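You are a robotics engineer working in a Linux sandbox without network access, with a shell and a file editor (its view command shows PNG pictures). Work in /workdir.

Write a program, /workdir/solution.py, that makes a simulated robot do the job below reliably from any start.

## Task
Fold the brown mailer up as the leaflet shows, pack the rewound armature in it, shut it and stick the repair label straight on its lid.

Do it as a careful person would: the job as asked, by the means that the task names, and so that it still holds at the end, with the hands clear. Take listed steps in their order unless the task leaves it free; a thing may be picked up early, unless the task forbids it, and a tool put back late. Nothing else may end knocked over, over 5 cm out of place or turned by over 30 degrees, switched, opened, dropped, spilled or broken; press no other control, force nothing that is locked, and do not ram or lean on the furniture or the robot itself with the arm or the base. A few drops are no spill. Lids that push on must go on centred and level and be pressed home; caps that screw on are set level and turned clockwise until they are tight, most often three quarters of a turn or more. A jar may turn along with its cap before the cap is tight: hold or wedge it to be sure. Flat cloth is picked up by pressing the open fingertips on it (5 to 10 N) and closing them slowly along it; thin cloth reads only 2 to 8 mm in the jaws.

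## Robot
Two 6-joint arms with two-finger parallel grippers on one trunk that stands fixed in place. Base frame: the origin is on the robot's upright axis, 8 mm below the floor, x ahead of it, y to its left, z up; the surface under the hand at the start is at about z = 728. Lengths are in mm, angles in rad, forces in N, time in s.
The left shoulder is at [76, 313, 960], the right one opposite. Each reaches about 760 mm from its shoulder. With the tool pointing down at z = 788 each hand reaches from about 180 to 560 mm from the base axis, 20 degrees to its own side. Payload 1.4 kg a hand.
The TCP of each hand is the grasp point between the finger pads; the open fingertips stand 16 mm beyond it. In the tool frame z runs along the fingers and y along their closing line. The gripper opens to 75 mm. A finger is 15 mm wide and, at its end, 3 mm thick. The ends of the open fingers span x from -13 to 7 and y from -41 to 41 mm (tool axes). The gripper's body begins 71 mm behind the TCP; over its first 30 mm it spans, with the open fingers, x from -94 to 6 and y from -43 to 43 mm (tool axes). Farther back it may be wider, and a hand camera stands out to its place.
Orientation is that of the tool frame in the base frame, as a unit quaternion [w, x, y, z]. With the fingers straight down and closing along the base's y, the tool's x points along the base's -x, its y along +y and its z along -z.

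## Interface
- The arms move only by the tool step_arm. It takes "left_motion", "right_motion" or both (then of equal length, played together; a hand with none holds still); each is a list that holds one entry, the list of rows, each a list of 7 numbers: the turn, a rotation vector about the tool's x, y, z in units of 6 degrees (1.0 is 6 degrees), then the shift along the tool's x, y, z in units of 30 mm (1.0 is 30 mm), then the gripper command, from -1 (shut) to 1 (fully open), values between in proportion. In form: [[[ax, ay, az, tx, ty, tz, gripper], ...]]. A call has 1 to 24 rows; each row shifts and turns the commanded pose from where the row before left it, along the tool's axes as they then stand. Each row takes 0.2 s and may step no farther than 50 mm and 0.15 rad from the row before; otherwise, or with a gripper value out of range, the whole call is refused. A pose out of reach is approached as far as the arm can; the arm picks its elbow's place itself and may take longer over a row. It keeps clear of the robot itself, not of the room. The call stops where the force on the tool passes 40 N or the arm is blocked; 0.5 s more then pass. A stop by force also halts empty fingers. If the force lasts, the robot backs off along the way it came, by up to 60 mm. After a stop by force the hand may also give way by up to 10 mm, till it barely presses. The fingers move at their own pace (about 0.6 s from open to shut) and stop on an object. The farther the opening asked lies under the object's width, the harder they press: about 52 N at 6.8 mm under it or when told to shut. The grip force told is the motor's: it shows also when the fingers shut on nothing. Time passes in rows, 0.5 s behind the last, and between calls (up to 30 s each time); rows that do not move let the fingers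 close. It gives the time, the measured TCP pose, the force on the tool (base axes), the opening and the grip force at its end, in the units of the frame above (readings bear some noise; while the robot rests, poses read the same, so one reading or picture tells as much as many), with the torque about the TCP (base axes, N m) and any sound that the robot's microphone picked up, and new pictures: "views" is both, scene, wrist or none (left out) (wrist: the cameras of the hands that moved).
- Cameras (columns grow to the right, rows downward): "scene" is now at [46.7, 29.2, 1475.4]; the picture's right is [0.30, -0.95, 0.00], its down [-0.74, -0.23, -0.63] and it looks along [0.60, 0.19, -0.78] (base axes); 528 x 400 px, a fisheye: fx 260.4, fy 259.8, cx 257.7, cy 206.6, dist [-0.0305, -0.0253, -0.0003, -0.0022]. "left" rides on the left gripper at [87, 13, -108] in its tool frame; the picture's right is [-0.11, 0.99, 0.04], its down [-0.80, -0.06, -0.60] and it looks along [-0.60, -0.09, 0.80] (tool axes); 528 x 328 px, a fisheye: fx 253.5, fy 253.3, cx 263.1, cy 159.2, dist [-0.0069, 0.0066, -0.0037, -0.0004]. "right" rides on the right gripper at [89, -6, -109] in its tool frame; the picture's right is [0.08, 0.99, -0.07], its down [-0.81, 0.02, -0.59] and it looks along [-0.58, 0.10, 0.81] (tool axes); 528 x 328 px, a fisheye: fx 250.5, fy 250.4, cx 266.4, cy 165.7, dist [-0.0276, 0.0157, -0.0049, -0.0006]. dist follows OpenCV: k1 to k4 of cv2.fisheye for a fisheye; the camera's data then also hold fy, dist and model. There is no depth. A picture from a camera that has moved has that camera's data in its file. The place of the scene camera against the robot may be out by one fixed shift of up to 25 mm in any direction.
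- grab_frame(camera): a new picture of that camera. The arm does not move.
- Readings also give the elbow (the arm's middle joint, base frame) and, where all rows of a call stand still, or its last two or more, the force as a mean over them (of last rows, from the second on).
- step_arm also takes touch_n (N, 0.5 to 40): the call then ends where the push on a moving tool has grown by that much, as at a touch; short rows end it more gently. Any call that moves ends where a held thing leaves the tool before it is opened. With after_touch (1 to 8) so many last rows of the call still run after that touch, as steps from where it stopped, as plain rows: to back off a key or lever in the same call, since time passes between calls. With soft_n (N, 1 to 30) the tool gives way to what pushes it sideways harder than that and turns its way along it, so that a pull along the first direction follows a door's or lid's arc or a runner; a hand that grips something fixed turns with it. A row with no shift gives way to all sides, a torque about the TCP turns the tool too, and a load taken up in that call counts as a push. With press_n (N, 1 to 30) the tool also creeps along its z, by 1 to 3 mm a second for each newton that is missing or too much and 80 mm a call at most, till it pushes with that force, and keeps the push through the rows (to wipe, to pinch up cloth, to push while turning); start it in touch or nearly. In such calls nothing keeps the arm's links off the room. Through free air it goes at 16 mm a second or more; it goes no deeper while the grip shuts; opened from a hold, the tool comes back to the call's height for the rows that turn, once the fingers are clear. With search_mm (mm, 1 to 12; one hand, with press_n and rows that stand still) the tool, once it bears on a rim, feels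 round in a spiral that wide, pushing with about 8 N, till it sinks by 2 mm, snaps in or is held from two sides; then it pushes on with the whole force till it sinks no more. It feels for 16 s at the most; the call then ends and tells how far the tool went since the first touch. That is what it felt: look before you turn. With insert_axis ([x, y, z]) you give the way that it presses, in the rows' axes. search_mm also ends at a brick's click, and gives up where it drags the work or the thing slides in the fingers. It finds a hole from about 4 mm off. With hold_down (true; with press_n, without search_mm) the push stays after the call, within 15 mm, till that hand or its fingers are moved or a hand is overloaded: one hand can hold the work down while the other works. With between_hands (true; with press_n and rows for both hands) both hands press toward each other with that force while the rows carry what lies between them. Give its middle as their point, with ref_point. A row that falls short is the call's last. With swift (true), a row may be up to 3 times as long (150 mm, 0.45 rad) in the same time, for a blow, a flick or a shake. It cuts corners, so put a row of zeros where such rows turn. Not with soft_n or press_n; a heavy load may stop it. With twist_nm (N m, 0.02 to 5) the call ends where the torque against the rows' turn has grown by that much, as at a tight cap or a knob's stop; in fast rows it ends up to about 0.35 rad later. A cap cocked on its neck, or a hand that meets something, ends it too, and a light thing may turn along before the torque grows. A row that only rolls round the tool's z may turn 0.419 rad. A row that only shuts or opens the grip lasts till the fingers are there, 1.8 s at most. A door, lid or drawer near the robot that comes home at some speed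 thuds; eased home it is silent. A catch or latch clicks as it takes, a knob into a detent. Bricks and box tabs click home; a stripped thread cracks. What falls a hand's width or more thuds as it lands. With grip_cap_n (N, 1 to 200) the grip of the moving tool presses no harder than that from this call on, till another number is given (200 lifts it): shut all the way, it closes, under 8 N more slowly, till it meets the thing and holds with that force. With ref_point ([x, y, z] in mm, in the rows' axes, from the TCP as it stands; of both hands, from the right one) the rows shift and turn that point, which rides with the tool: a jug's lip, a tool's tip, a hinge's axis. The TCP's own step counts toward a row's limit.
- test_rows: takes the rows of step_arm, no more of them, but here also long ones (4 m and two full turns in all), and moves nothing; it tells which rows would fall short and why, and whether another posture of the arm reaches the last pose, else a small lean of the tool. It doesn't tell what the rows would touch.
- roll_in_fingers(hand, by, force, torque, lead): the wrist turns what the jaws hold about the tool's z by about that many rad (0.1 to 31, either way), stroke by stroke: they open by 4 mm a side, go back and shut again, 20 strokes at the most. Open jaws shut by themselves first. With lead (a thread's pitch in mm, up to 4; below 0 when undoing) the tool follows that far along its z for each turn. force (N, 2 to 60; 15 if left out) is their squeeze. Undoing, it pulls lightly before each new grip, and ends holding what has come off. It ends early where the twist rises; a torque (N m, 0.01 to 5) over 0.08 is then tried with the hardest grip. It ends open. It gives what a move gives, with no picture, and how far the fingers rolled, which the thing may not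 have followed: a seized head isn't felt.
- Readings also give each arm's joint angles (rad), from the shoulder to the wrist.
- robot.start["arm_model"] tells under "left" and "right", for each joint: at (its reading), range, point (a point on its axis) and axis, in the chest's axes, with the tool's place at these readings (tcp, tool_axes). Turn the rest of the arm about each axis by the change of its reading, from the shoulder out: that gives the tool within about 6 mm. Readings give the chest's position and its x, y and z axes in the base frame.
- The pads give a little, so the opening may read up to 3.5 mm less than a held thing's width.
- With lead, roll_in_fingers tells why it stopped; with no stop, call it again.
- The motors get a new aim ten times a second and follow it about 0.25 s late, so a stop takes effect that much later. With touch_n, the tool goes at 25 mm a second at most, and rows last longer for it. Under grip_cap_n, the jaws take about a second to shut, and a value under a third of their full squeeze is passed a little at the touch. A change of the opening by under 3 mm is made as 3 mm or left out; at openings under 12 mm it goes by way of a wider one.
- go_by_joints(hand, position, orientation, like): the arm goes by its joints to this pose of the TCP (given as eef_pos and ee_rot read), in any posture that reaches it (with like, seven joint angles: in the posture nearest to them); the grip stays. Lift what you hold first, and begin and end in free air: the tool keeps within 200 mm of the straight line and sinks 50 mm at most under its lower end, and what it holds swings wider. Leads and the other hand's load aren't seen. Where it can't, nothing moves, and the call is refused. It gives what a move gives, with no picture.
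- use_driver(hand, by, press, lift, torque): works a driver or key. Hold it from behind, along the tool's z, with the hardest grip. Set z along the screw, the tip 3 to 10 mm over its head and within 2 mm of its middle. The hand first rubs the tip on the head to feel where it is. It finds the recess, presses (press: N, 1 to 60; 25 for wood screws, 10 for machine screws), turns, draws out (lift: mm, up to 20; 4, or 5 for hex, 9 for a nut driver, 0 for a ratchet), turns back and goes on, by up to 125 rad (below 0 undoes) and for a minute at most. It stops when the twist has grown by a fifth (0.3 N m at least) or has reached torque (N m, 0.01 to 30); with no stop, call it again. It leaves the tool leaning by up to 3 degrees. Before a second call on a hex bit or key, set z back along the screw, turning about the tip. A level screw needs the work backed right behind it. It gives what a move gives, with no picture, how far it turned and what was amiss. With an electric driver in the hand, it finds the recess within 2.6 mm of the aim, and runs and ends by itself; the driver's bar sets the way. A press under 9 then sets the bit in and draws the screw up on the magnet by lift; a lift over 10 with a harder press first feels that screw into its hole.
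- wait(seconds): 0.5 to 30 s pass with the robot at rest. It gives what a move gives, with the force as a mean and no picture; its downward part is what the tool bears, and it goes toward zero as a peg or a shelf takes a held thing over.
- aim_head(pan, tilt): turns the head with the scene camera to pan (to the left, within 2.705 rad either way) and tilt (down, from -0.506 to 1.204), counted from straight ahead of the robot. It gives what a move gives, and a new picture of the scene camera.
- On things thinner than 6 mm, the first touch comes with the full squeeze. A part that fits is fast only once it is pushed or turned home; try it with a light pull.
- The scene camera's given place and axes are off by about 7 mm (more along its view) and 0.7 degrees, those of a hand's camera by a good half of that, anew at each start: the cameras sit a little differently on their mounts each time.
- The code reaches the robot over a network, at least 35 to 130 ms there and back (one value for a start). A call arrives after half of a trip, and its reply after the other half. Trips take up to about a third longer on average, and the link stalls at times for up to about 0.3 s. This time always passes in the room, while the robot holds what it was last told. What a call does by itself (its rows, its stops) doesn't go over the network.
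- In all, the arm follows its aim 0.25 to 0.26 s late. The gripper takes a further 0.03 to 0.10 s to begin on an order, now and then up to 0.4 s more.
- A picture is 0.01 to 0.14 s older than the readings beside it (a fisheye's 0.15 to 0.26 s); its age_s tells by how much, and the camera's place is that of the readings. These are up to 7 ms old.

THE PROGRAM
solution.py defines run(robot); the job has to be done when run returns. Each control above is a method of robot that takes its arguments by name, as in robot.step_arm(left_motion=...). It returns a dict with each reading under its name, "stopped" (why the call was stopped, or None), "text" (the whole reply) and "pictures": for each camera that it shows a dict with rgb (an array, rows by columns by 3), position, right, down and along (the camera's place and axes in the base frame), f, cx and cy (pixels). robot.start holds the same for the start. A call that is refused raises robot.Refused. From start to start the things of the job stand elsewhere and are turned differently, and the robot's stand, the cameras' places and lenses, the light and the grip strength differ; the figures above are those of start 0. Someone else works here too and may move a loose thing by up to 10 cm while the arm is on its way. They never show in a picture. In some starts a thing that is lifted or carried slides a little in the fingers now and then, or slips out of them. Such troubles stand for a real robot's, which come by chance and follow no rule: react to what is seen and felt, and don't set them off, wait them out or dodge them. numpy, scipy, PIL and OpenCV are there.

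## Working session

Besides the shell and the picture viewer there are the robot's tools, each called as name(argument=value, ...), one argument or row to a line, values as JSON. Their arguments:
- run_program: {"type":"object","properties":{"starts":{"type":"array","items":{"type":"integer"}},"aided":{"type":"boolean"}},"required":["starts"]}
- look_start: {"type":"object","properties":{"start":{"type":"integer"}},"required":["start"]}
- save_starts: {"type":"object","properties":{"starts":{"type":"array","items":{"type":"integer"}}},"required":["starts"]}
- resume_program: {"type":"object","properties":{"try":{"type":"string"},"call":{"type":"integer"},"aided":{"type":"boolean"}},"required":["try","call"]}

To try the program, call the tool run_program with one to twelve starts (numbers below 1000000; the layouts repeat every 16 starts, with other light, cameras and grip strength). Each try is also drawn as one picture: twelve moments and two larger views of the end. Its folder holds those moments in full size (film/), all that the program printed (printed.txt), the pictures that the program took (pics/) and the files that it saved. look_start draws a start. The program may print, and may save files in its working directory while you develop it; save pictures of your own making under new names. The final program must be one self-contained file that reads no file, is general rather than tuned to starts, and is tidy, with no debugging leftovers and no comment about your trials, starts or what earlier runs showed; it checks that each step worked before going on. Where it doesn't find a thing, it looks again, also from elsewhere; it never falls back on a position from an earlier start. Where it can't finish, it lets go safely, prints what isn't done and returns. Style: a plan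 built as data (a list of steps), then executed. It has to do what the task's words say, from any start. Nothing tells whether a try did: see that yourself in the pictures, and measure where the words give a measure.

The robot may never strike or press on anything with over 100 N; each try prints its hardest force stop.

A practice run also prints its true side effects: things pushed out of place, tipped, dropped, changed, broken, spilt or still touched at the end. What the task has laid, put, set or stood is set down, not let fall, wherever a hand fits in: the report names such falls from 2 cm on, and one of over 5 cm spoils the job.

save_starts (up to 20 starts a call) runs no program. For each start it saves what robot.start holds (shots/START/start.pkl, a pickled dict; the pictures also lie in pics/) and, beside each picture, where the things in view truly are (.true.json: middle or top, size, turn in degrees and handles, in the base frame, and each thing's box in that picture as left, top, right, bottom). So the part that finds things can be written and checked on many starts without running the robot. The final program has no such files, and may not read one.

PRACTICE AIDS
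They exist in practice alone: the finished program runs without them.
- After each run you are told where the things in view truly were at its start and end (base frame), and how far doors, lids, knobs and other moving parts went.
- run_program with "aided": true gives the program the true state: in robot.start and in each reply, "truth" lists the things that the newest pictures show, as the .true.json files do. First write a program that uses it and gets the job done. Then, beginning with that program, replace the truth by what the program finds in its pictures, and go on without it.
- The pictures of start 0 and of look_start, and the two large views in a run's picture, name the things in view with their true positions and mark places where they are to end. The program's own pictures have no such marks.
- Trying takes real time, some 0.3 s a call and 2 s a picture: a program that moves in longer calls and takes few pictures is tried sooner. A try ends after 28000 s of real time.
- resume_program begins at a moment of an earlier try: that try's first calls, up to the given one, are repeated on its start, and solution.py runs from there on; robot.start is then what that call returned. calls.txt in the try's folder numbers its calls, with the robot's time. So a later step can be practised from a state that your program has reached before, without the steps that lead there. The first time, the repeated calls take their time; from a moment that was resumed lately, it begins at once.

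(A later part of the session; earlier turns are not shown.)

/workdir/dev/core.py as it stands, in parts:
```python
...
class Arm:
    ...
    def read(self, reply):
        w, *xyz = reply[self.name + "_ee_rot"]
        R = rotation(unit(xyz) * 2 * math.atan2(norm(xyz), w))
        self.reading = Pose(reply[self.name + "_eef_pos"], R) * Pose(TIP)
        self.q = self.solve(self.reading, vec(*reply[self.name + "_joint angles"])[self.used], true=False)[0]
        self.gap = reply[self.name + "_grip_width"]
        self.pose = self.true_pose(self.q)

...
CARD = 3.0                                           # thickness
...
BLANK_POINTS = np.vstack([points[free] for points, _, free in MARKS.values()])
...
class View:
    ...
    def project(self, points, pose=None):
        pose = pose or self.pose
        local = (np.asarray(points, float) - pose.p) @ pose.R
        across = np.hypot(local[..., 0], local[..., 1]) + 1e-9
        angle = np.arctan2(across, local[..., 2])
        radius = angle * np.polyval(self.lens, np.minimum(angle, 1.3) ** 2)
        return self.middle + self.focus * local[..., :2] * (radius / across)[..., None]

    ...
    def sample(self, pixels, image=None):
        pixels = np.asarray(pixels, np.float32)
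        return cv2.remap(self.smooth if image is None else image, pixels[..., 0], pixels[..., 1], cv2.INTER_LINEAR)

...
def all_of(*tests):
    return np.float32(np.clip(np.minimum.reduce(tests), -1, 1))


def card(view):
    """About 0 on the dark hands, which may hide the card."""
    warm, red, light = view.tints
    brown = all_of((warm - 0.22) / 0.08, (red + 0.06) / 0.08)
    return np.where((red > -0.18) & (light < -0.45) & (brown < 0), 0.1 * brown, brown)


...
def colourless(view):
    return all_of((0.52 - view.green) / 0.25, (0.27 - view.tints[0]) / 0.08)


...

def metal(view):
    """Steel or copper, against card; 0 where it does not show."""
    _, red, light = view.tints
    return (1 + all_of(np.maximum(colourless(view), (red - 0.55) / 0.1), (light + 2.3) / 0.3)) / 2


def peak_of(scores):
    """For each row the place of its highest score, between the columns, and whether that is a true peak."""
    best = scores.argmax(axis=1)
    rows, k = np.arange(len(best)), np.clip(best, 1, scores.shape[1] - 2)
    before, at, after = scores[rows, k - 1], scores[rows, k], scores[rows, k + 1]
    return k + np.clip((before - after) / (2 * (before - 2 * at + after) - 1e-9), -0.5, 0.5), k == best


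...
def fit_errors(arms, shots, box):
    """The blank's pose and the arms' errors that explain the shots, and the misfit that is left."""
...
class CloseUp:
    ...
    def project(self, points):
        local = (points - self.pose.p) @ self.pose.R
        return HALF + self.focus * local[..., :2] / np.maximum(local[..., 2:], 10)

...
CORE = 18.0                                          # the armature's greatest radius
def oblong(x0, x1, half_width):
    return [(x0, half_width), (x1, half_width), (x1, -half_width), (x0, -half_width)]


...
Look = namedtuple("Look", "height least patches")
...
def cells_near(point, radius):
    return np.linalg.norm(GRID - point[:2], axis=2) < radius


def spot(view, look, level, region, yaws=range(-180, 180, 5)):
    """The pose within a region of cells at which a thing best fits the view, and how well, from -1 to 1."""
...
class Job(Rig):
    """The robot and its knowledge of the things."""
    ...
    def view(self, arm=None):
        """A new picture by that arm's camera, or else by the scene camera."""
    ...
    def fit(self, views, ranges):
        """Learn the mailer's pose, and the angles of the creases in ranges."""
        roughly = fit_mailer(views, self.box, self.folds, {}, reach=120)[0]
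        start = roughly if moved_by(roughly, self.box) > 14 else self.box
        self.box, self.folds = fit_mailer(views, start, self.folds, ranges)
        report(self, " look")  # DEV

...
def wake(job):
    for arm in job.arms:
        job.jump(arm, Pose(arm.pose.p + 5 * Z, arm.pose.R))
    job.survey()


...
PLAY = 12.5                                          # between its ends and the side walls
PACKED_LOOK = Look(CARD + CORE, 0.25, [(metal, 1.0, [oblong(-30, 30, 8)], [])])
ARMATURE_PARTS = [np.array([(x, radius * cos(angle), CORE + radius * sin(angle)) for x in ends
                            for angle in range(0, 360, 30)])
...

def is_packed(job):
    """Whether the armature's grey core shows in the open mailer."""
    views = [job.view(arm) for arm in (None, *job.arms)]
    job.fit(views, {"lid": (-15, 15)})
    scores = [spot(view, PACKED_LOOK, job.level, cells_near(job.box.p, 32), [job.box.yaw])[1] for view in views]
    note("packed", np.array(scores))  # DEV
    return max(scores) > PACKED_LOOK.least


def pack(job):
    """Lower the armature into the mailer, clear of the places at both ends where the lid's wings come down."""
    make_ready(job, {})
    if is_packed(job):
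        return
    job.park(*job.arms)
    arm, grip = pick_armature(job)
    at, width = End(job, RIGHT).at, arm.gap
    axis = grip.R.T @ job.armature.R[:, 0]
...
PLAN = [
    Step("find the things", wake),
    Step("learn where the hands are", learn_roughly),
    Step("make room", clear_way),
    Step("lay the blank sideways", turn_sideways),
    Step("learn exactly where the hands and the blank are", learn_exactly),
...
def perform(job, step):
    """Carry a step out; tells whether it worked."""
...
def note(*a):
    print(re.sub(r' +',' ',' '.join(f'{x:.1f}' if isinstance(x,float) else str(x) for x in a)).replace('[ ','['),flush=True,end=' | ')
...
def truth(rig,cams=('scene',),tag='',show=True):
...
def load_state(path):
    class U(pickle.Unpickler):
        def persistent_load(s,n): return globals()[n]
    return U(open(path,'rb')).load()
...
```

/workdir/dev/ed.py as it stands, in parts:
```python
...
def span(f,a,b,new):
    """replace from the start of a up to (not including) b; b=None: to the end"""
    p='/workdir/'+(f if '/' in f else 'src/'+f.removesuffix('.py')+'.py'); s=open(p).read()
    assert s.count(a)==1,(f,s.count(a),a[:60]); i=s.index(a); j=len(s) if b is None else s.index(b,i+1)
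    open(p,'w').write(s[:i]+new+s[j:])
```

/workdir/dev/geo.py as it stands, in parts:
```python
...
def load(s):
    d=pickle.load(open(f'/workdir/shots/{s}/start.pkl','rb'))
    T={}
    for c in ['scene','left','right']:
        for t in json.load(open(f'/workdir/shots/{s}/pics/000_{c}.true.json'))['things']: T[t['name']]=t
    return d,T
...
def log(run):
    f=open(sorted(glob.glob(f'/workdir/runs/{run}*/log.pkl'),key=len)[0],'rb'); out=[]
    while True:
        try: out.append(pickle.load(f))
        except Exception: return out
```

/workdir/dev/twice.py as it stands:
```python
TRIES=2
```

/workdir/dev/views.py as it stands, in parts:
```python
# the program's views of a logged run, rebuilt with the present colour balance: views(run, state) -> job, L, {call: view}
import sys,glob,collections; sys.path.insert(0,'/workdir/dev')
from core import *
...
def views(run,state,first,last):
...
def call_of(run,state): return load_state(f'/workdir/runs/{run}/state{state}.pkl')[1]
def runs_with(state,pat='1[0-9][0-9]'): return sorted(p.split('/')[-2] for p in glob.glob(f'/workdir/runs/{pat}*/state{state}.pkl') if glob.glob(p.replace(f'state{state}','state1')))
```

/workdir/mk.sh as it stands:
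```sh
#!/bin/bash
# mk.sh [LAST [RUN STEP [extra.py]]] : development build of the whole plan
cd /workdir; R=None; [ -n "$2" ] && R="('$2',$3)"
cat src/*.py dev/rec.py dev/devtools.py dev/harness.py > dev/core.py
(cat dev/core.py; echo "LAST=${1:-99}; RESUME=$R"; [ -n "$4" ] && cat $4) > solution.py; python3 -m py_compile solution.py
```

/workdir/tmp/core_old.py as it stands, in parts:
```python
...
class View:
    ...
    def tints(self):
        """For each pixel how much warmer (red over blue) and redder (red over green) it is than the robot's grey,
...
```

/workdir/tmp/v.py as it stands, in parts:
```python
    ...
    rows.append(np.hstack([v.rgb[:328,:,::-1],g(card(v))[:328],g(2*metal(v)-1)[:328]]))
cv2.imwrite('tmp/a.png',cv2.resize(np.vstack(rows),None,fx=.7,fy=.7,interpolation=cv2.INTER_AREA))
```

```bash
cd /workdir && cat dev/harness.py dev/rec.py && cat dev/devtools.py && cat tmp/a.py | head -60; ./sum.sh 111 | cut -c1-400
```

```text
# development harness: runs PLAN[FIRST:LAST], logs truth against belief, saves the job's state after each step
import time as _time
def true_things(job,cams=('scene',)):
    job.robot.tag='dev'; T={}
    for c in cams:
        for t in job.robot.grab_frame(camera=c).get('truth',[]): T[t['name']]=t
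    job.robot.tag=''; return T
FOLDNAME={'front wall':'front','back wall':'back','lid':'lid','tuck flap':'tuck'}
for s_,n_ in ((-1,'left'),(1,'right')):
    for a_,b_ in (('outer wall','outer'),('wall top','top'),('inner wall','inner'),('front ear','front ear'),('back ear','back ear'),('lid wing','wing')): FOLDNAME[n_+' '+a_]=(b_,s_)
def report(job,tag='',T=None):
    T=T or job.robot.truth; m=T.get('brown mailer'); o=[]
    if m and job.box:
        true=flat_pose(*(vec(*m['centre'])-1.5*Z),m['yaw']) if job.folds.get('lid',0)<60 else true_box(T)
        if 'learn' in tag: o+=['frame',true.p-job.box.p]; job.dev=job.box*true.inverse()
        e=job.box.inverse()*getattr(job,'dev',Pose())*true; b=tuple(int(v) for v in(*true.p[:2],true.yaw))
        if ':' in tag: o+=[b]
        if max(*abs(e.p[:2]),abs(e.yaw))>1.5: o+=[f'err {e.p[0]:.0f},{e.p[1]:.0f},{e.yaw:.0f}']
        if m['tilt']>1: o+=[f"tilt {m['tilt']}"]
    for n,t in sorted(T.items()):
        if 'now' in t:
            k=SHORT[n[13:]]; b=job.folds.get(FOLDNAME[n[13:]],0)
            if abs(t['now']-_SEEN.get(k,0))>2.5 or 'look' in tag and abs(b-t['now'])>9: o.append(f"{k}={t['now']:.0f}"+(f"({b:.0f})" if abs(b-t['now'])>3 and 'look' in tag else '')); _SEEN[k]=t['now']
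    if ':' in tag: note(*(f'UNR {k[0]}:{k[1]}{k[2]}{v}' for k,v in _UN.items()),f'#{job.robot.n}',tag,*o); print(); _UN.clear()
    else: note(tag,*o)
def peek(job,tag=''):
    true_things(job,('right','left','scene')); report(job,' .'+tag)
def label_report(job,seen=None):
    T={**job.robot.truth,**({} if seen else true_things(job,('left','scene')))}; t=T.get('repair label'); true=flat_pose(*t['centre'],t['yaw']+90); m=T['brown mailer lid']
    if seen: e=seen.inverse()*job.dev*true; note('lab.err',e.p,wrap((job.dev*true).yaw-bearing(seen.R[:,1])+90),'tilt',t['tilt'])
    else:
        b=true_box(T); e=(b*LABEL_PLACE).inverse()*true; note('LAB',e.p,e.yaw,'tilt',t['tilt'],'z',np.array(t['foot_top_z'])-b.p[2],'lid',m['now'])
def feeder(job):
    T=true_things(job,('scene','right')); l=T.get('repair label',{}); note('feeder',T.get('label feeder',{}).get('centre'),l.get('centre'),l.get('tilt'))
def true_box(T):
    w=T['brown mailer front wall']; yaw=bearing(-vec(*w['axis'])); return flat_pose(*(w['pivot']+46.4*turn(Z,yaw)[:,1]-1.5*Z),yaw)
def save_state(job,k):
    r=job.robot; job.robot=None
    class P(pickle.Pickler):
        def persistent_id(s,o): return o.__name__ if isinstance(o,type) and globals().get(o.__name__) is o else None
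    with open(f'state{k}.pkl','wb') as f: P(f).dump((job,r.n))
    job.robot=r
def load_state(path):
    class U(pickle.Unpickler):
        def persistent_load(s,n): return globals()[n]
    return U(open(path,'rb')).load()
def run(robot):
    robot=dev_start(robot); first=0
    if RESUME:
        import glob
        first=RESUME[1]; job,robot.n=load_state(sorted(glob.glob(f'/workdir/runs/{RESUME[0]}*/state{first}.pkl'),key=len)[0]); job.robot=robot; job.__dict__={**Job(robot).__dict__,**job.__dict__} if 'arm_model' in robot.start else {'bench_seen':defaultdict(list),'bench_tints':None,'lid_bent':0,'label_held':None,'label_laid':False,**job.__dict__}
    else: job=Job(robot)
    _JOB[0]=job
    k=first; fails=[]
    while k<min(LAST,len(PLAN)):
        step=PLAN[k]
        try: ok=perform(job,step)
        except Exception as e:
            note('CRASH',repr(e),[(f.name,f.lineno) for f in traceback.extract_tb(e.__traceback__)[1:7]]); report(job,f'{k}:x'); break
        if not ok:
            fails.append(k)
            if fails.count(k)>=(TRIES if k>4 else 3): report(job,f'{k}:x'); break
            k-=step.back; continue
        report(job,f'{k}:{step.action.__name__}'); k+=1
        save_state(job,k)
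    note('cpu',_time.process_time())
_row_to=Arm.row_to; _JOB=[None]
def _watch(arm,aim):
    job=_JOB[0]
    if job and job.bench and aim.pose.p[2]<job.level+90:
        r=job.bench.room_for([aim.pose])
        if r<12:
            f=[f for f in traceback.extract_stack() if f.name not in('_watch','move','travel','park','<listcomp>','<dictcomp>','push_against','settle','touch_down','swing')][-1]
            if f.name!='take_label': k=('NEAR '+f.name,'',arm.name[0]); _UN[k]=min(_UN.get(k,99),int(r))
    return _row_to(arm,aim)
Arm.row_to=_watch
import pickle as _pk
class Rec:
    """development wrapper: logs every call and reply"""
    def __init__(s,r):
        s._r=r; s.start=r.start; s.Refused=r.Refused; s.n=0; s.tag=''; s.truth={}
        s.f=open('log.pkl','wb'); _pk.dump(('start',{},r.start,''),s.f); s.f.flush()
    def __getattr__(s,name):
        f=getattr(s._r,name)
        def g(**kw):
            s.n+=1
            o=f(**kw); s.truth.update({t['name']:t for t in o.get('truth') or []}); _pk.dump((name,kw,o,s.tag),s.f); s.f.flush(); return o
        return g
import sys, pickle, re, traceback
np.set_printoptions(precision=1, suppress=True, linewidth=200)
def note(*a):
    print(re.sub(r' +',' ',' '.join(f'{x:.1f}' if isinstance(x,float) else str(x) for x in a)).replace('[ ','['),flush=True,end=' | ')
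def dev_start(robot):
    sys.stdout=open('out.txt','w',buffering=1)
    return Rec(robot)
SHORT={'front wall':'F','back wall':'B','lid':'lid','tuck flap':'tuck'}
for s_ in ('left','right'):
    for a_,b_ in (('outer wall','o'),('wall top','t'),('inner wall','i'),('front ear','fe'),('back ear','be'),('lid wing','w')): SHORT[s_+' '+a_]=s_[0].upper()+b_
_SEEN={}; _ALL={}
def truth(rig,cams=('scene',),tag='',show=True):
    T={}; rig.robot.tag=tag
    for c in cams:
        for t in rig.robot.grab_frame(camera=c).get('truth',[]): T[t['name']]=t
    rig.robot.tag=''
    m=T.get('brown mailer')
    for n,sg in (('front',-1),('back',1)):
        w=T.get(f'brown mailer {n} wall')
        if w and not m:
            yaw=bearing(sg*vec(*w['axis'])); m={'centre':w['pivot']-sg*46.4*turn(Z,yaw)[:,1],'yaw':yaw,'tilt':0}
    ang={SHORT[n[13:]]:int(t['now']) for n,t in T.items() if 'now' in t}
    box=flat_pose(m['centre'][0],m['centre'][1],m['centre'][2]-1.4,m['yaw']) if m else None
    snd=re.findall(r'^.*(?:sound|heard).*$',rig.heard,re.M); rig.heard=''
    if m: ang['box']=tuple(int(v) for v in (*m['centre'],m['yaw'],m['tilt']))
    if show:
        new={k:v for k,v in sorted(ang.items()) if np.abs(np.subtract(v,_SEEN.get(k,0))).max()>1}; _SEEN.update(new)
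        note(f'#{rig.robot.n}',tag,' '.join(f'{k}={v}' for k,v in new.items()),*snd)
    _ALL.update(ang); ang=dict(_ALL)
    return box,ang,T
def dev_rig(robot,start):
    robot=dev_start(robot); rig=Rig(robot); errs,p,yaw=pickle.load(open(f'/workdir/cal/{start}.pkl','rb'))
    for a,e in zip(rig.arms,errs): a.errors=e; a.read(robot.start); rig.rebase(a)
    rig.box=flat_pose(*p,yaw); return rig
def AT(rig,p,R,F=ZERO,gap=None): return Aim(rig.box*Pose(p,R),rig.box.R@vec(*F),gap)
def where(rig,a): return f"{a.name[0]} {(rig.box.inverse()*a.pose).p} F{rig.box.R.T@a.push()}"
import os
def mark(rig,name):
    st=[{k:v for k,v in a.__dict__.items()} for a in rig.arms]
    def enc(v):
        if isinstance(v,Pose): return ('P',v.p,v.R)
        if isinstance(v,Aim): return ('A',[enc(u) for u in v])
        return ('V',v)
    extra={k:enc(v) for k,v in rig.__dict__.items() if k not in('robot','left','right','arms')}
    pickle.dump(([{k:enc(v) for k,v in s.items()} for s in st],extra,rig.robot.n),open(f'/workdir/cal/{name}.pkl','wb'))
    note('MARK',name,rig.robot.n)
def resume(robot,name):
    robot=dev_start(robot); st,extra,n=pickle.load(open(f'/workdir/cal/{name}.pkl','rb'))
    def dec(v): return Pose(v[1],v[2]) if v[0]=='P' else Aim(*[dec(u) for u in v[1]]) if v[0]=='A' else v[1]
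    rig=Rig.__new__(Rig); rig.robot=robot; robot.n=n; rig.arms=[]
    for s in st:
        a=Arm.__new__(Arm); a.__dict__.update({k:dec(v) for k,v in s.items()}); rig.arms.append(a)
    rig.left,rig.right=rig.arms; rig.__dict__.update({k:dec(v) for k,v in extra.items()}); return rig
def upd(rig,tag='',cams=('right','left','scene')):
    b,ang,_=truth(rig,cams,tag)
    if b: rig.box=flat_pose(*b.p[:2],rig.box.p[2],b.yaw)
    return ang
_UN={}
def unreached(a,aim,q,lean):
    t=a.true_pose(q).twist_to(aim.pose)
    f=[f for f in traceback.extract_stack() if f.name not in('unreached','row_to','_watch','move','travel','park','<listcomp>','<dictcomp>','push_against','settle')][-1]
    if (norm(t[:3])>.17 or norm(t[3:])>2) and f.name!='calibrate':
        k=(f.name,f.lineno,a.name[0]); _UN[k]=max(_UN.get(k,(0,)),(int(np.degrees(norm(t[:3]))),int(norm(t[3:])),'plate' if lean else ''.join(str(j+1) for j in range(6) if q[j]<max(a.low[j]+.05,ELBOW_BENT[j]+.01) or q[j]>a.high[j]-.05)))
def stopped(r):
    note('STOPPED',(r['stopped'] or '')[11:85],*[l[:5]+l[60:] for l in r['text'].split('\n') if 'short by' in l],[f[1:3] for f in traceback.extract_stack()[-4:-2]])
import sys,time; sys.path.insert(0,'dev')
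import core
from core import *
job,n=load_state('runs/106_start8/state17.pkl'); job.bench.clearance[:]=100
for x,y,h in [(393,-305,17),(325,-393,-12),(336,-315,-4),(468,-492,34),(635,-89,-18),(413,-435,36),(262,-366,-16),(581,-209,37)]:
    job.label=flat_pose(x,y,job.level+75,h); t=time.time(); held,slope,place=choose_pinch(job); print((x,y,h),slope,place.p[:2],round(place.yaw),int(time.time()-t))
== 111_start35 last 643:19 slides 4 FB 85/87 85/66 ears 100/84/97/92 draws 2 88/94 wings 90/89/34 lid 91/88 LAB [1.6 -3.5 -0.5] -0.0  
     look |  .-3,-1 err 0,-2,0 lid=10 tuck=42 |  .-2,3 err 0,-3,0 lid=14 tuck=48 |  .-0,9 err 0,-3,0 tuck=54 |  .3,7 err 0,-3,0 lid=16 tuck=91 |  .1,-6 err 0,-2,0 lid=7 tuck=134 |  .8,-7 err -1,-3,-1 lid=14 |  .6,-1 err -3,-12,-1 |  .1,1 err -3,-12,-1 lid=19 |  .-4,-2 err -3,-11,-1 lid=22 tuck=139 |  .-6,-3 err -3,-11,-1 lid=26 tuck=142 |  .-5,-4 err -3,-11,-1 lid=32 |  .-3,-3 err -3,-11,-1 lid=42
== 111_start36 last 803:19 slides 3 FB 85/86 86/66 ears 102/92/95/90 draws 6 95/94 wings 93/93/34 lid 92/88 LAB [-1. -0.6 -0.5] -1.1  {'label feeder': (746, 10)} STOP (left hand): the held thing left t509, 'latch_side')] 
    learn exactly where the hands and the blank are: the blank was moved
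     look Rbe=90(107) |  .tilt tilt 2 B=82 |  .scooped err -3,1,1 B=89 lid=3 Ri=9 Ro=25 Rt=10 |  .rolled err -3,8,4 Rbe=95 Rfe=100 Ri=4 Ro=90 Rt=95 |  .open err -6,6,2 Rbe=89 Rfe=90 Ro=37 Rt=89 |  .drawn err -8,3,1 Ro=17 Rt=110 |  .open err -9,4,-0 Ri=2 Ro=36 Rt=93 |  .drawn err -10,3,-0 Ro=28 Rt=98 |  .open err -10,6,1 Ro=44 Rt=75 |  .drawn err -10,6,1 Ro=41 Rt=81 |  .open err -10,8,1 Ro=52 Rt=68
     look |  .-3,-3 err -1,-2,-1 lid=10 tuck=40 |  .-3,2 err -1,-3,-1 lid=14 tuck=44 |  .-2,8 err -1,-3,-1 lid=17 tuck=47 |  .-6,7 err 0,-4,-1 tuck=34 |  .-10,15 err 0,-4,-1 tilt 2 |  .18,-2 err -7,-79,-2 lid=8 |  .11,-2 err -6,-80,-2 |  .8,-2 err -5,-83,-2 lid=13 |  .-1,-1 err -6,-85,-2 |  .3,1 err -4,-144,7 lid=5 |  .4,-1 err -4,-144,7 |  .2,-2 err -2,-147,5 |  .pressed err -2,-150,4 |  look | s
== 111_start37 last 634:19 slides 5 FB 86/85 86/71 ears 101/86/101/86 draws 2 93/90 wings 92/91/42 lid 92/88 ARM [-1.6 8.9 21.5 LAB [-4.1 -3.8 -0.5] 0.9  
== 111_start38 last 626:18 slides 7 FB 85/87 85/67 ears 102/84/100/91 draws 3 93/94 wings 91/89/38 lid 92/88 ARM [0.8 11.8 21.5  STOP (right hand): the held thing left 509, 'latch_side')]  STOP rightow 1 (row 1: the arm would me56, 'align_label')] 
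     look err -1,2,-0 tuck=90(77) | STOPPED rightow 1 (row 1: the arm would meet the other arm; short by 18.0 mm and 0.035 rad) [(2077, 'lay_label'), (2056, 'align_label')] | lay the label on the lid: an arm was stopped on its way
     look err -1,2,-0 tuck=90(77) | in hand [0.8 6.2 7. ] [2.9 3.3 -0.7] 0.3 | lab.err [-0.6 -6.9 -4.8] -1.1 tilt 23 | lay the label on the lid: the label is not in the hand
== 111_start39 last 583:19 slides 2 FB 86/86 86/69 ears 99/92/100/91 draws 2 86/94 wings 93/92/41 lid 92/88 ARM [2.2 11.6 21.5 LAB [1.1 -2.4 -0.5] 0.1   NEAR bend_flap:r-9 NEAR leave:r-9
== 111_start45 last 65:1 slides 0 FB - - ears - draws 0 - wings - lid - 
    calib 8 8.6 | learn where the hands are: the views of the blank do not agree
    calib 8 10.6 | learn where the hands are: the views of the blank do not agree
    calib 8 5.5 | learn where the hands are: the views of the blank do not agree
```

```bash
cd /workdir && cat > dev/packset.py <<'E'
# collects the three views of the empty and of the packed tray from logged runs -> tmp/packset.pkl
import sys,os; sys.path.insert(0,'/workdir/dev')
from views import *
out=[]
for run in sorted(set(runs_with(13,'0[6-9][0-9]')+runs_with(13))):
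    try:
        a,b=call_of(run,12),call_of(run,13)
        job,L,V=views(run,13,a,b); job0=load_state(f'/workdir/runs/{run}/state12.pkl')[0]
    except Exception as e: print(run,'x',repr(e)[:60]); continue
    ks=[k for k in V if not L[k][3]]
    txt=open(f'/workdir/runs/{run}/out.txt').read()
    out.append((run,'empty',job0.box,job.level,[V[k] for k in ks[:3]]))
    if 'ARM' in txt: out.append((run,'packed',job.box,job.level,[V[k] for k in ks[-3:]]))
    print(run,[V[k].name[0] for k in ks],'ARM' in txt)
pickle.dump(out,open('/workdir/tmp/packset.pkl','wb'))
E
./mk.sh 99 "" "" dev/twice.py; time python3 dev/packset.py
```

```text
087_start16 ['r', 's', 'l', 'r', 's', 'l'] False
101_start1 ['r', 's', 'l', 'r', 's', 'l'] False
101_start5 ['r', 's', 'l', 'r', 's', 'l'] False
103_start0 ['r', 's', 'l', 'r', 'l'] False
103_start15 ['r', 's', 'l', 'r', 'l'] False
103_start2 ['r', 's', 'l', 'r', 'l'] False
103_start3 ['r', 's', 'l', 'r', 'l'] False
103_start7 ['r', 's', 'l', 'r', 'l'] False
106_start10 ['r', 's', 'l', 'r', 's', 'l', 'r', 'l', 's', 'l', 'r'] True
106_start2 ['r', 's', 'l', 'r', 's', 'l', 'r', 'l', 's', 'l', 'r'] True
106_start8 ['r', 's', 'l', 'r', 's', 'l', 'r', 'l', 's', 'l', 'r'] True
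107_start11 ['r', 's', 'l', 'r', 's', 'l', 'r', 'l', 's', 'l', 'r'] True
107_start15 ['r', 's', 'l', 'r', 's', 'l', 'r', 'l', 's', 'l', 'r'] True
107_start8 ['r', 's', 'l', 'r', 's', 'l', 'r', 'l', 's', 'l', 'r'] True
107_start9 ['r', 's', 'l', 'r', 's', 'l', 'r', 'l', 's', 'l', 'r'] True
108_start12 ['r', 's', 'l', 'r', 's', 'l', 'r', 'l', 's', 'l', 'r'] True
108_start13 ['r', 's', 'l', 'r', 's', 'l', 'r', 'l', 's', 'l', 'r'] True
108_start14 ['r', 's', 'l', 'r', 's', 'l', 'r', 'l', 's', 'l', 'r'] True
108_start32 ['r', 's', 'l', 'r', 's', 'l', 'r', 'l', 's', 'l', 'r'] True
108_start33 ['r', 's', 'l', 'r', 's', 'l', 'r', 'l', 's', 'l', 'r'] True
111_start35 ['r', 's', 'l', 'r', 's', 'l', 'r'] False
111_start36 ['r', 's', 'l', 'r', 's', 'l', 'r'] False
111_start37 ['r', 's', 'l', 'r', 's', 'l', 'r', 'l', 's', 'r', 's', 'l', 'r'] True
111_start38 ['r', 's', 'l', 'r', 's', 'l', 'r', 'l', 's', 'r', 's', 'l', 'r'] True
111_start39 ['r', 's', 'l', 'r', 's', 'l', 'r', 'l', 's', 'r', 's', 'l', 'r'] True
real	0m14.893s
user	0m12.285s
sys	0m2.562s
```

```bash
cd /workdir && cat > tmp/a.py <<'E'
import sys,os; sys.path.insert(0,'/workdir/dev')
from core import *
import core, __main__
S=[s for s in pickle.load(open('/workdir/tmp/packset.pkl','rb')) if s[0]>'104']
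def steel(view): return (1+all_of(colourless(view),(view.tints[2]+2.3)/0.3))/2
LK={'metal':PACKED_LOOK,'steel':Look(CARD+CORE,0,[(steel,1.0,[oblong(-30,30,8)],[])])}
tiles=[]
for run,kind,box,level,V in S:
    V=sorted(V,key=lambda v:v.name)
    print(run,kind,*(f"{n} "+' '.join(f"{spot(v,l,level,cells_near(box.p,32),[box.yaw])[1]:.2f}" for v in V) for n,l in LK.items()))
    if run[-2:] in('35','36','13','38','32','10'):
        row=[]
        for v in V:
            g=np.dstack(np.meshgrid(np.arange(-110,110,1.),np.arange(70,-70,-1.))+[np.full((140,220),21.)]) if isinstance(np.meshgrid([0],[0]),list) else np.dstack([*np.meshgrid(np.arange(-110,110,1.),np.arange(70,-70,-1.)),np.full((140,220),21.)])
            row.append(np.uint8(v.sample(v.project(box(g)))))
        t=np.hstack(row); cv2.putText(t,run+kind,(2,12),0,0.45,(255,255,0),1); tiles.append(t)
if len(tiles)%2: tiles.append(0*tiles[0])
cv2.imwrite('tmp/a.png',np.vstack([np.hstack(tiles[i:i+2]) for i in range(0,len(tiles),2)])[...,::-1])
E
python3 tmp/a.py
```

```text
106_start10 empty metal 0.00 0.00 0.00 steel 0.00 0.00 0.00
106_start10 packed metal 0.80 0.47 0.56 steel 0.75 0.47 0.49
106_start2 empty metal 0.00 0.00 0.00 steel 0.00 0.00 0.00
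106_start2 packed metal 0.73 0.57 0.74 steel 0.73 0.44 0.63
106_start8 empty metal 0.00 0.01 0.00 steel 0.00 0.01 0.00
106_start8 packed metal 0.66 0.54 0.46 steel 0.59 0.50 0.37
107_start11 empty metal 0.01 0.00 0.00 steel 0.01 0.00 0.00
107_start11 packed metal 0.78 0.32 0.53 steel 0.75 0.26 0.46
107_start15 empty metal 0.00 0.00 0.00 steel 0.00 0.00 0.00
107_start15 packed metal 0.65 0.20 0.26 steel 0.63 0.08 0.05
107_start8 empty metal 0.00 0.00 0.00 steel 0.00 0.00 0.00
107_start8 packed metal 0.62 0.51 0.47 steel 0.60 0.45 0.36
107_start9 empty metal 0.00 0.00 0.00 steel 0.00 0.00 0.00
107_start9 packed metal 0.72 0.47 0.54 steel 0.62 0.33 0.48
108_start12 empty metal 0.00 0.00 0.00 steel 0.00 0.00 0.00
108_start12 packed metal 0.89 0.56 0.61 steel 0.75 0.50 0.48
108_start13 empty metal 0.02 0.00 0.00 steel 0.02 0.00 0.00
108_start13 packed metal 0.00 0.00 0.06 steel 0.00 0.00 0.06
108_start14 empty metal 0.16 0.00 0.00 steel 0.16 0.00 0.00
108_start14 packed metal 0.89 0.71 0.53 steel 0.88 0.57 0.44
108_start32 empty metal 0.00 0.00 0.00 steel 0.00 0.00 0.00
108_start32 packed metal 0.67 0.32 0.63 steel 0.66 0.29 0.59
108_start33 empty metal 0.02 0.00 0.00 steel 0.02 0.00 0.00
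108_start33 packed metal 0.75 0.31 0.59 steel 0.75 0.20 0.53
111_start35 empty metal 0.26 0.29 0.00 steel 0.26 0.29 0.00
111_start36 empty metal 0.58 0.14 0.30 steel 0.58 0.14 0.30
111_start37 empty metal 0.03 0.02 0.04 steel 0.03 0.02 0.04
111_start37 packed metal 0.81 0.68 0.68 steel 0.81 0.62 0.55
111_start38 empty metal 0.01 0.02 0.00 steel 0.00 0.00 0.00
111_start38 packed metal 0.82 0.54 0.48 steel 0.78 0.49 0.40
111_start39 empty metal 0.00 0.00 0.00 steel 0.00 0.00 0.00
111_start39 packed metal 0.84 0.62 0.69 steel 0.84 0.53 0.62
```

View /workdir/tmp/a.png

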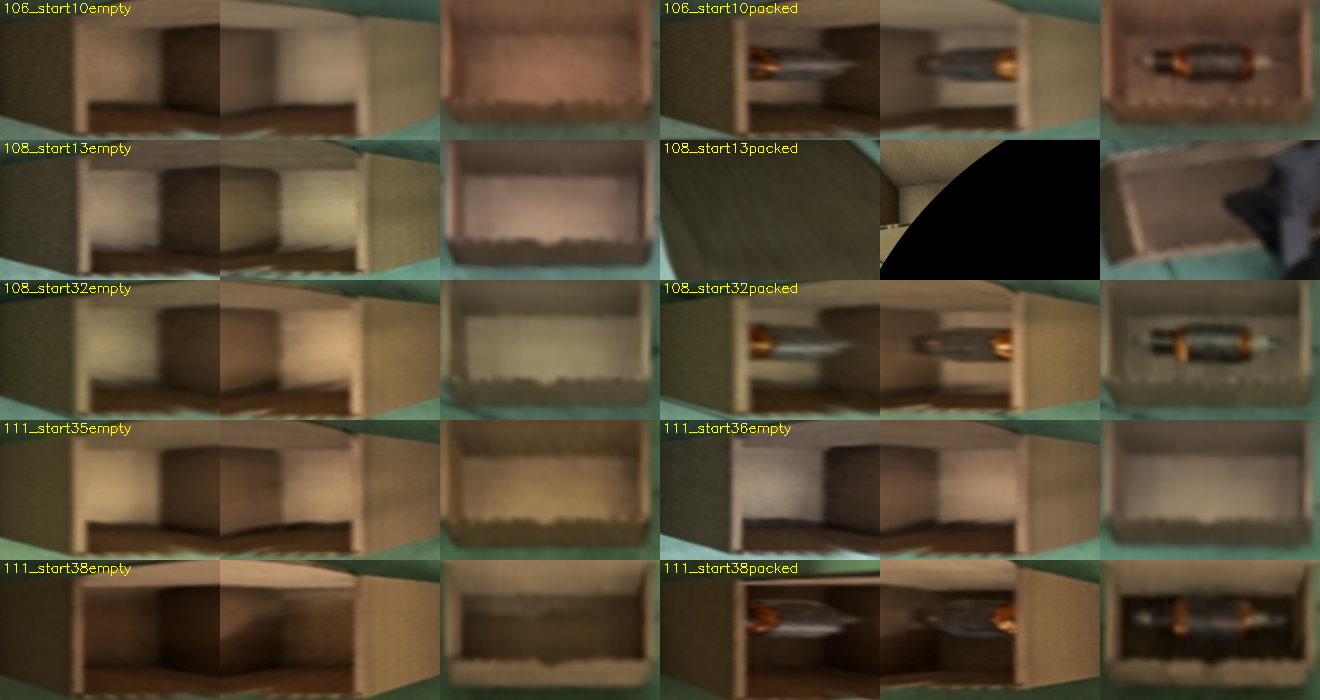

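```bash
cd /workdir && cat > tmp/a.py <<'E'
import sys,os; sys.path.insert(0,'/workdir/dev')
from core import *
S=[s for s in pickle.load(open('/workdir/tmp/packset.pkl','rb')) if s[0]>'104']
g=np.dstack([*np.meshgrid(np.arange(-55,56,1.),np.arange(-22,31,1.)),np.full((53,111),21.)])
for run,kind,box,level,V in sorted(S,key=lambda s:s[1]):
    V=sorted(V,key=lambda v:v.name); o=[]
    for k in (0,1):
        o.append(' '.join(f"{np.ptp(np.percentile(v.sample(v.project(box(g)),v.tints[k]),(2,98))):.2f}" for v in V))
    print(run,kind,'warm',o[0],' red',o[1])
E
python3 tmp/a.py
```

```text
106_start10 empty warm 0.22 0.11 0.07  red 0.14 0.04 0.04
106_start2 empty warm 0.36 0.16 0.06  red 0.20 0.07 0.02
106_start8 empty warm 0.30 0.14 0.08  red 0.16 0.07 0.03
107_start11 empty warm 0.20 0.11 0.06  red 0.16 0.05 0.03
107_start15 empty warm 0.49 0.36 0.23  red 0.30 0.14 0.12
107_start8 empty warm 0.22 0.13 0.07  red 0.15 0.07 0.04
107_start9 empty warm 0.39 0.12 0.07  red 0.23 0.05 0.03
108_start12 empty warm 0.29 0.13 0.08  red 0.17 0.06 0.03
108_start13 empty warm 0.23 0.14 0.06  red 0.17 0.07 0.03
108_start14 empty warm 0.18 0.19 0.09  red 0.13 0.07 0.04
108_start32 empty warm 0.25 0.16 0.04  red 0.16 0.08 0.02
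108_start33 empty warm 0.23 0.15 0.05  red 0.16 0.06 0.02
111_start35 empty warm 0.27 0.16 0.08  red 0.18 0.08 0.05
111_start36 empty warm 0.14 0.12 0.05  red 0.11 0.05 0.03
111_start37 empty warm 0.38 0.35 0.13  red 0.22 0.16 0.05
111_start38 empty warm 0.62 0.54 0.32  red 0.28 0.20 0.11
111_start39 empty warm 0.36 0.12 0.06  red 0.18 0.06 0.03
106_start10 packed warm 1.57 1.04 1.18  red 0.63 0.47 0.53
106_start2 packed warm 1.68 1.76 1.38  red 0.64 0.64 0.55
106_start8 packed warm 2.06 1.45 1.31  red 0.67 0.59 0.55
107_start11 packed warm 1.47 1.41 1.23  red 0.69 0.52 0.55
107_start15 packed warm 1.97 1.31 1.65  red 0.74 0.52 0.63
107_start8 packed warm 2.01 1.47 1.26  red 0.67 0.57 0.51
107_start9 packed warm 1.99 1.75 1.19  red 0.82 0.60 0.47
108_start12 packed warm 1.56 1.33 1.04  red 0.80 0.56 0.52
108_start13 packed warm 0.10 0.43 0.49  red 0.08 0.15 0.28
108_start14 packed warm 1.43 1.96 1.22  red 0.71 0.76 0.52
108_start32 packed warm 1.77 1.09 1.19  red 0.63 0.43 0.46
108_start33 packed warm 1.36 1.79 1.28  red 0.62 0.58 0.49
111_start37 packed warm 1.11 1.32 1.36  red 0.60 0.67 0.60
111_start38 packed warm 1.76 1.59 1.26  red 0.80 0.65 0.52
111_start39 packed warm 1.44 1.20 1.01  red 0.57 0.57 0.49
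```

```bash
cd /workdir && cat > tmp/e.py <<'E'
import sys; sys.path.insert(0,'dev'); from ed import *
span('d_vision','def metal(view):','def peak_of','')
sub('k_pack','''PACKED_LOOK = Look(CARD + CORE, 0.25, [(metal, 1.0, [oblong(-30, 30, 8)], [])])
''','''TRAY = np.array([[(x, y, CARD + CORE) for x in range(-55, 56)] for y in range(-25, 31)])
''')
span('k_pack','def is_packed(job):','def pack(job)','''def is_packed(job):
    """Whether copper and steel show in the open mailer: they differ far more in warmth than card does."""
    views = [job.view(arm) for arm in (None, *job.arms)]
    job.fit(views, {"lid": (-15, 15)})
    spreads = [np.ptp(np.percentile(view.sample(view.project(job.box(TRAY)), view.tints[0]), (2, 98))) for view in views]
    note("packed", np.array(spreads))  # DEV
    return np.median(spreads) > 0.8


''')
E
python3 tmp/e.py; grep -n "def peak_of" -B4 src/d_vision.py; grep -n "def pack(job)" -B12 src/k_pack.py; ./mk.sh 99 "" "" dev/twice.py
cat > tmp/a.py <<'E'
import sys,os; sys.path.insert(0,'/workdir/dev')
from views import *
import core
run='111_start45'
L=log(run)
for i,(nm,kw,o,tag) in enumerate(L[:32]): print(i,nm,kw.get('camera',''),tag,end='; ')
E
python3 tmp/a.py; cat runs/111_start45/out.txt; cat dev/replay.py
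```

```text
94-    _, red, light = view.tints
95-    return all_of((-0.3 - light) / 0.15, (red + 0.2) / 0.08)
96-
97-
98:def peak_of(scores):
84-    job.park(arm)
85-
86-
87-def is_packed(job):
88-    """Whether copper and steel show in the open mailer: they differ far more in warmth than card does."""
89-    views = [job.view(arm) for arm in (None, *job.arms)]
90-    job.fit(views, {"lid": (-15, 15)})
91-    spreads = [np.ptp(np.percentile(view.sample(view.project(job.box(TRAY)), view.tints[0]), (2, 98))) for view in views]
92-    note("packed", np.array(spreads))  # DEV
93-    return np.median(spreads) > 0.8
94-
95-
96:def pack(job):
0 start  ; 1 go_by_joints  ; 2 go_by_joints  ; 3 step_arm  ; 4 aim_head  ; 5 grab_frame scene ; 6 grab_frame scene ; 7 step_arm  ; 8 grab_frame left ; 9 step_arm  ; 10 grab_frame left ; 11 step_arm  ; 12 grab_frame left ; 13 step_arm  ; 14 grab_frame left ; 15 step_arm  ; 16 step_arm  ; 17 grab_frame right ; 18 step_arm  ; 19 grab_frame right ; 20 step_arm  ; 21 grab_frame right ; 22 step_arm  ; 23 grab_frame right ; 24 step_arm  ; 25 grab_frame scene ; 26 grab_frame scene ; 27 step_arm  ; 28 grab_frame left ; 29 step_arm  ; 30 grab_frame left ; 31 step_arm  ; search [0.95, 0.93, 0.98] | #5 0:wake (517, 95, 148) err -15,-11,1 | 
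calib 8 8.6 | learn where the hands are: the views of the blank do not agree
calib 8 10.6 | learn where the hands are: the views of the blank do not agree
calib 8 5.5 | learn where the hands are: the views of the blank do not agree
#65 1:x (517, 95, 148) err -14,-11,1 | 
cpu 9.6 | # replay.py RUN: replays a logged run with the code it ran with; compares that code's vision with the present one
import sys,glob,io,importlib.util,contextlib,collections,os
sys.path.insert(0,'/workdir/dev')
import core as N, numpy as np
from geo import log
spec=importlib.util.spec_from_file_location('old','/workdir/tmp/core_old.py'); O=importlib.util.module_from_spec(spec); spec.loader.exec_module(O)
L=log(sys.argv[1]); R=collections.defaultdict(list)
class Robot:
    class Refused(Exception): pass
    start=L[0][2]; n=0; tag=''; truth={}
    def __getattr__(s,name):
        def g(**kw):
            s.n+=1; assert L[s.n][0]==name,(s.n,name); o=L[s.n][2]; s.truth.update({t['name']:t for t in o.get('truth') or []}); return o
        return g
robot=Robot(); job=O.Job(robot); seen=collections.defaultdict(list); green=[None]
_view=O.Job.view
def view(self,arm=None):
    v=_view(self,arm); name=arm.name if arm else 'scene'; t=N.View(L[robot.n][2]['pictures'][name]); t.pose,t.fingers,t.links=v.pose,v.fingers,v.links
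    seen[name].append(t.bench_tints()[:2]); b=np.median(seen[name],axis=0)
    if not arm: green[0]=b-t.foot_tints()[:2]
    t.balance(b-green[0],green[0]); v.twin=t; v.name=name[0]; return v
O.Job.view=view
_spot=O.spot
def spot(v,look,*a):
    r=_spot(v,look,*a); n=[k for k in dir(O) if getattr(O,k) is look]
    if n: s=N.spot(v.twin,getattr(N,n[0]),*a); R[n[0][:3]+('s' if v.name=='s' else 'h')].append((r[1],s[1]))
    return r
O.spot=spot
_sb=O.sight_blank
def sb(v,*a):
    r=_sb(v,*a); s=N.sight_blank(v.twin,*a); R['found'].append((r.found,s.found)); return r
O.sight_blank=sb
_fm=O.fit_mailer
def fm(vs,*a,**k):
    r=_fm(vs,*a,**k)
    if not k and hasattr(job,'dev') and job.folds:
        s=N.fit_mailer([v.twin for v in vs],*a,**k); T=robot.truth; m=T['brown mailer']; tb=job.dev*(O.true_box(T) if job.folds.get('lid',0)>60 else O.flat_pose(*m['centre'],m['yaw']))
        R['pose'].append([np.linalg.norm((x[0].p-tb.p)[:2])+2*abs(O.wrap(x[0].yaw-tb.yaw)) for x in(r,s)])
        F={O.FOLDNAME[n[13:]]:t['now'] for n,t in T.items() if 'now' in t}
        for f in a[2]: R['fold'].append([abs(x[1][f]-F[f]) for x in(r,s)])
    return r
O.fit_mailer=fm
with contextlib.redirect_stdout(io.StringIO()):
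    k=0
    try:
        while k<20:
            if O.perform(job,O.PLAN[k]): O.report(job,f'{k}:{O.PLAN[k].action.__name__}'); k+=1
            else: k-=O.PLAN[k].back
    except (AssertionError,IndexError): pass
print(sys.argv[1],f'{robot.n}/{len(L)-1} B{green[0][1]:.2f}',*[f"{n} {np.mean(a,0)[0]:.2f}>{np.mean(a,0)[1]:.2f} ({w(a,0)[0]:.2f}>{w(a,0)[1]:.2f})" for n,a in R.items() for w in [np.max if n in('pose','fold','PACh','PACs') else np.min] if n not in('BLAs','LABs')])
```

```bash
cd /workdir && cat > dev/again.py <<'E'
# again(run, state=None) -> job whose robot replays the log (from the call of that state)
import sys; sys.path.insert(0,'/workdir/dev')
import core
from core import *
from geo import log
def again(run,state=None):
    L=log(run)
    class Robot:
        class Refused(Exception): pass
        start=L[0][2]; n=0; tag=''; truth={}
        def __getattr__(s,name):
            def g(**kw):
                s.n+=1; assert L[s.n][0]==name,(s.n,name); o=L[s.n][2]; s.truth.update({t['name']:t for t in o.get('truth') or []}); return o
            return g
    r=Robot()
    if state is None: return Job(r),L
    job,r.n=load_state(f'/workdir/runs/{run}/state{state}.pkl'); job.robot=r
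    for x in L[:r.n+1]: r.truth.update({t['name']:t for t in x[2].get('truth') or []})
    return job,L
E
cat > tmp/a.py <<'E'
import sys,os; sys.path.insert(0,'/workdir/dev')
from again import *
job,L=again('111_start45')
_fe=core.fit_errors; ALL=[]
def fe(arms,shots,box):
    r=_fe(arms,shots,box); fit,unpack=core.fit_errors.last; n=len(fit.x); print('nfev',fit.nfev,'box',r[0].p,r[0].yaw,'x',fit.x)
    for s,f in zip(shots,fit.fun[n:].reshape(-1,6)): print(s.arm.name,'q',s.q,'found %.2f'%s.sighting.found,f)
    ALL.append((shots,box)); return r
core.fit_errors=fe
wake(job)
for i in range(2): perform(job,PLAN[1])
pickle.dump((job.arms,ALL),open('tmp/s45.pkl','wb'))
print(job.robot.truth['brown mailer'])
E
python3 tmp/a.py
```

```text
search [0.95, 0.93, 0.98] | nfev 12 box [531.7  88.9 722.8] 148.05932498382666 x [ 1.6 -0.2  0.3  0.3  0.  -0.8  1.1 -1.1  0.6  0.4 -0.   0.1  0.8  0.2 -0.4  0.  -0.  -0.1  0.1 -0.   0.   0.3  0.3 -0.5  0.6 -0.5 -0.6 -0.   0.1 -0.1  0.1 -0.3 -1.   0.1  0.9 -0.4  0.3  0.4 -0.7
 -2.5 -0.2 -0.2 -1.6  0.   0.3 -0.1  0.3  1.   0.  -0.  -0.  -0.1 -0.   0.5  0.3  0.7 -0.8 -0.6 -1.8 -0.4  0.2 -0.3  0.1 -0.2 -1.4 -0.2 -0.4 -1.   1.3 -2.6]
left q [0.4 0.7 1.1 1.2 1.4 0.4] found 0.78 [ 0.3  0.1 -0.6  0.3  0.3 -0.1]
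left q [ 0.4  0.2  2.2  0.3  1.4 -0.3] found 0.77 [ 0.8 -0.3 -0.1 -1.1 -0.3  0. ]
left q [ 0.5  0.4  1.8  0.6  1.4 -1.2] found 0.66 [-0.9  0.3 -0.3  0.4  0.3 -0.2]
left q [0.  0.5 2.  0.5 0.9 0.2] found 0.76 [-0.1 -0.3  1.2  0.6 -0.4  0.3]
right q [0.6 1.  0.6 1.3 1.4 0.7] found 0.54 [-0.9  4.2 -2.3 -4.6  1.6 -0.4]
right q [ 0.8  0.5  1.8  0.4  1.6 -0. ] found 0.66 [-2.   0.2 -0.8 -1.7 -7.4 -1.1]
right q [ 0.8  0.8  1.3  0.8  1.5 -0.9] found 0.47 [ 0.6  0.3  1.  -0.1  0.8 -0.3]
right q [0.4 0.5 1.9 0.2 1.  0.6] found 0.22 [ 1.2 -0.9  4.1 24.8 35.7 38.6]
calib 8 8.6 | learn where the hands are: the views of the blank do not agree
nfev 12 box [527.4  90.8 723.5] 147.93633657317173 x [ 1.4 -0.2  0.3  0.2  0.3 -1.1  1.3 -1.1  0.6  0.4  0.   0.1  0.9  0.1 -0.4  0.  -0.  -0.1  0.1 -0.   0.   0.3  0.1 -0.4  0.6 -0.6 -0.6 -0.1  0.  -0.1  0.1 -0.3 -0.9  0.1  0.7 -0.3  0.4  0.5 -1.2
 -2.8  0.1 -0.1 -1.5  0.   0.2 -0.2  0.3  0.8  0.  -0.  -0.1 -0.1  0.   0.2  0.5  0.5 -0.5 -0.8 -1.2 -0.3  0.2 -0.2  0.1 -0.2 -1.  -0.3 -0.5 -0.7  1.8 -1.8]
left q [0.4 0.7 1.1 1.2 1.4 0.4] found 0.78 [ 0.1  0.  -0.4  0.2  0.3  0.1]
left q [ 0.4  0.2  2.2  0.3  1.4 -0.3] found 0.79 [ 0.9 -0.5 -0.2 -0.9  0.   0.2]
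left q [ 0.5  0.4  1.8  0.6  1.4 -1.2] found 0.65 [-0.9  0.4 -0.4  0.3  0.1 -0.3]
left q [0.  0.5 2.  0.5 0.9 0.2] found 0.76 [-0.  -0.1  1.2  0.6 -0.5  0.1]
right q [0.6 1.  0.6 1.3 1.4 0.7] found 0.54 [-1.4  2.8 -0.5 -2.6  0.1  2. ]
right q [0.8 0.5 1.8 0.4 1.6 0. ] found 0.66 [ -0.8  -0.4  -0.5  -1.7 -11.7  -1.9]
right q [ 0.8  0.7  1.3  0.8  1.5 -0.9] found 0.47 [0.3 0.6 0.8 0.2 0.6 0.1]
right q [0.4 0.5 1.9 0.2 1.  0.6] found 0.21 [ 0.5 -1.1 -0.3 31.5 52.  38.5]
calib 8 10.6 | learn where the hands are: the views of the blank do not agree
{'name': 'brown mailer', 'centre': [517.0, 95.0, 718.0], 'size': [196.0, 93.0, 3.0], 'yaw': 148.0, 'tilt': 0, 'foot_top_z': [716.0, 719.0]}
```

```bash
cd /workdir && cat > tmp/a.py <<'E'
import sys,os; sys.path.insert(0,'/workdir/dev')
from again import *
job,L=again('111_start45')
_sb=core.sight_blank; T=[]
def sb(v,box,*a):
    r=_sb(v,box,*a); im=v.rgb.copy()
    for p in v.project(box(BLANK_POINTS)): cv2.circle(im,tuple(np.int32(p)),0,(0,0,255))
    for p in v.project(BLANK_POINTS,r.pose): cv2.circle(im,tuple(np.int32(p)),0,(255,255,0))
    T.append(im); print(box.p,box.yaw,r.found); return r
core.sight_blank=sb
wake(job); perform(job,PLAN[1])
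cv2.imwrite('tmp/a.png',np.vstack([np.hstack(T[4:6]),np.hstack(T[6:8])])[...,::-1])
E
python3 tmp/a.py
```

```text
search [0.95, 0.93, 0.98] | [496. 100. 720.] 147.13211051023504 0.7763496143958869
[472. 116. 720.] 152.13211051023504 0.7737789203084833
[496. 116. 720.] 147.13211051023504 0.6555269922879178
[500. 100. 720.] 147.13211051023504 0.7609254498714653
[500.  72. 720.] 142.13211051023504 0.5424164524421594
[488.  60. 720.] 142.13211051023504 0.6632390745501285
[508.  60. 720.] 142.13211051023504 0.46786632390745503
[456.  68. 720.] 142.13211051023504 0.2185089974293059
calib 8 8.6 | learn where the hands are: the views of the blank do not agree
```

View /workdir/tmp/a.png

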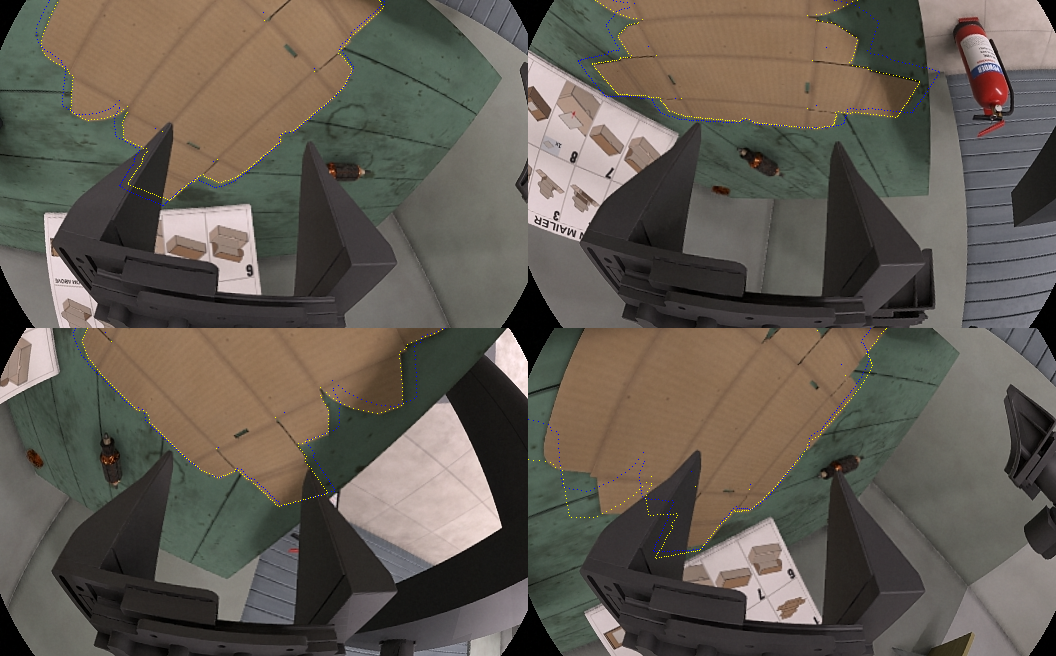

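```bash
cd /workdir && cat > tmp/a.py <<'E'
import sys,os; sys.path.insert(0,'/workdir/dev')
from again import *
job,L=again('111_start36',4)
_fb=Job.find_blank; T=[]
def fb(s):
    v=_fb(s); t=job.robot.truth['brown mailer']; print('find',s.box.p,s.box.yaw,t['centre'],t['yaw']); im=v.rgb.copy()
    m=np.uint8(127*(card(v)+1))[...,None].repeat(3,2)
    for i in (im,m):
        for p in v.project(s.box(BLANK_POINTS)): cv2.circle(i,tuple(np.int32(p)),0,(255,0,0))
    T.append(np.vstack([im[60:330,100:430],m[60:330,100:430]])); return v
Job.find_blank=fb
for i in range(2): perform(job,PLAN[4])
cv2.imwrite('tmp/a.png',np.hstack(T)[...,::-1])
E
python3 tmp/a.py
```

```text
find [356.   81.2 717. ] -14.007302061929645 [355.0, 88.0, 715.0] -14.0
find [350.5  82.8 717. ] -14.432549514085173 [355.0, 88.0, 715.0] -14.0
learn exactly where the hands and the blank are: the blank was moved
find [355.9  81.2 717. ] -14.125915169168108 [355.0, 88.0, 715.0] -14.0
find [355.9  81.3 717. ] -14.118353521946437 [355.0, 88.0, 715.0] -14.0
calib 24 1.1 | 
```

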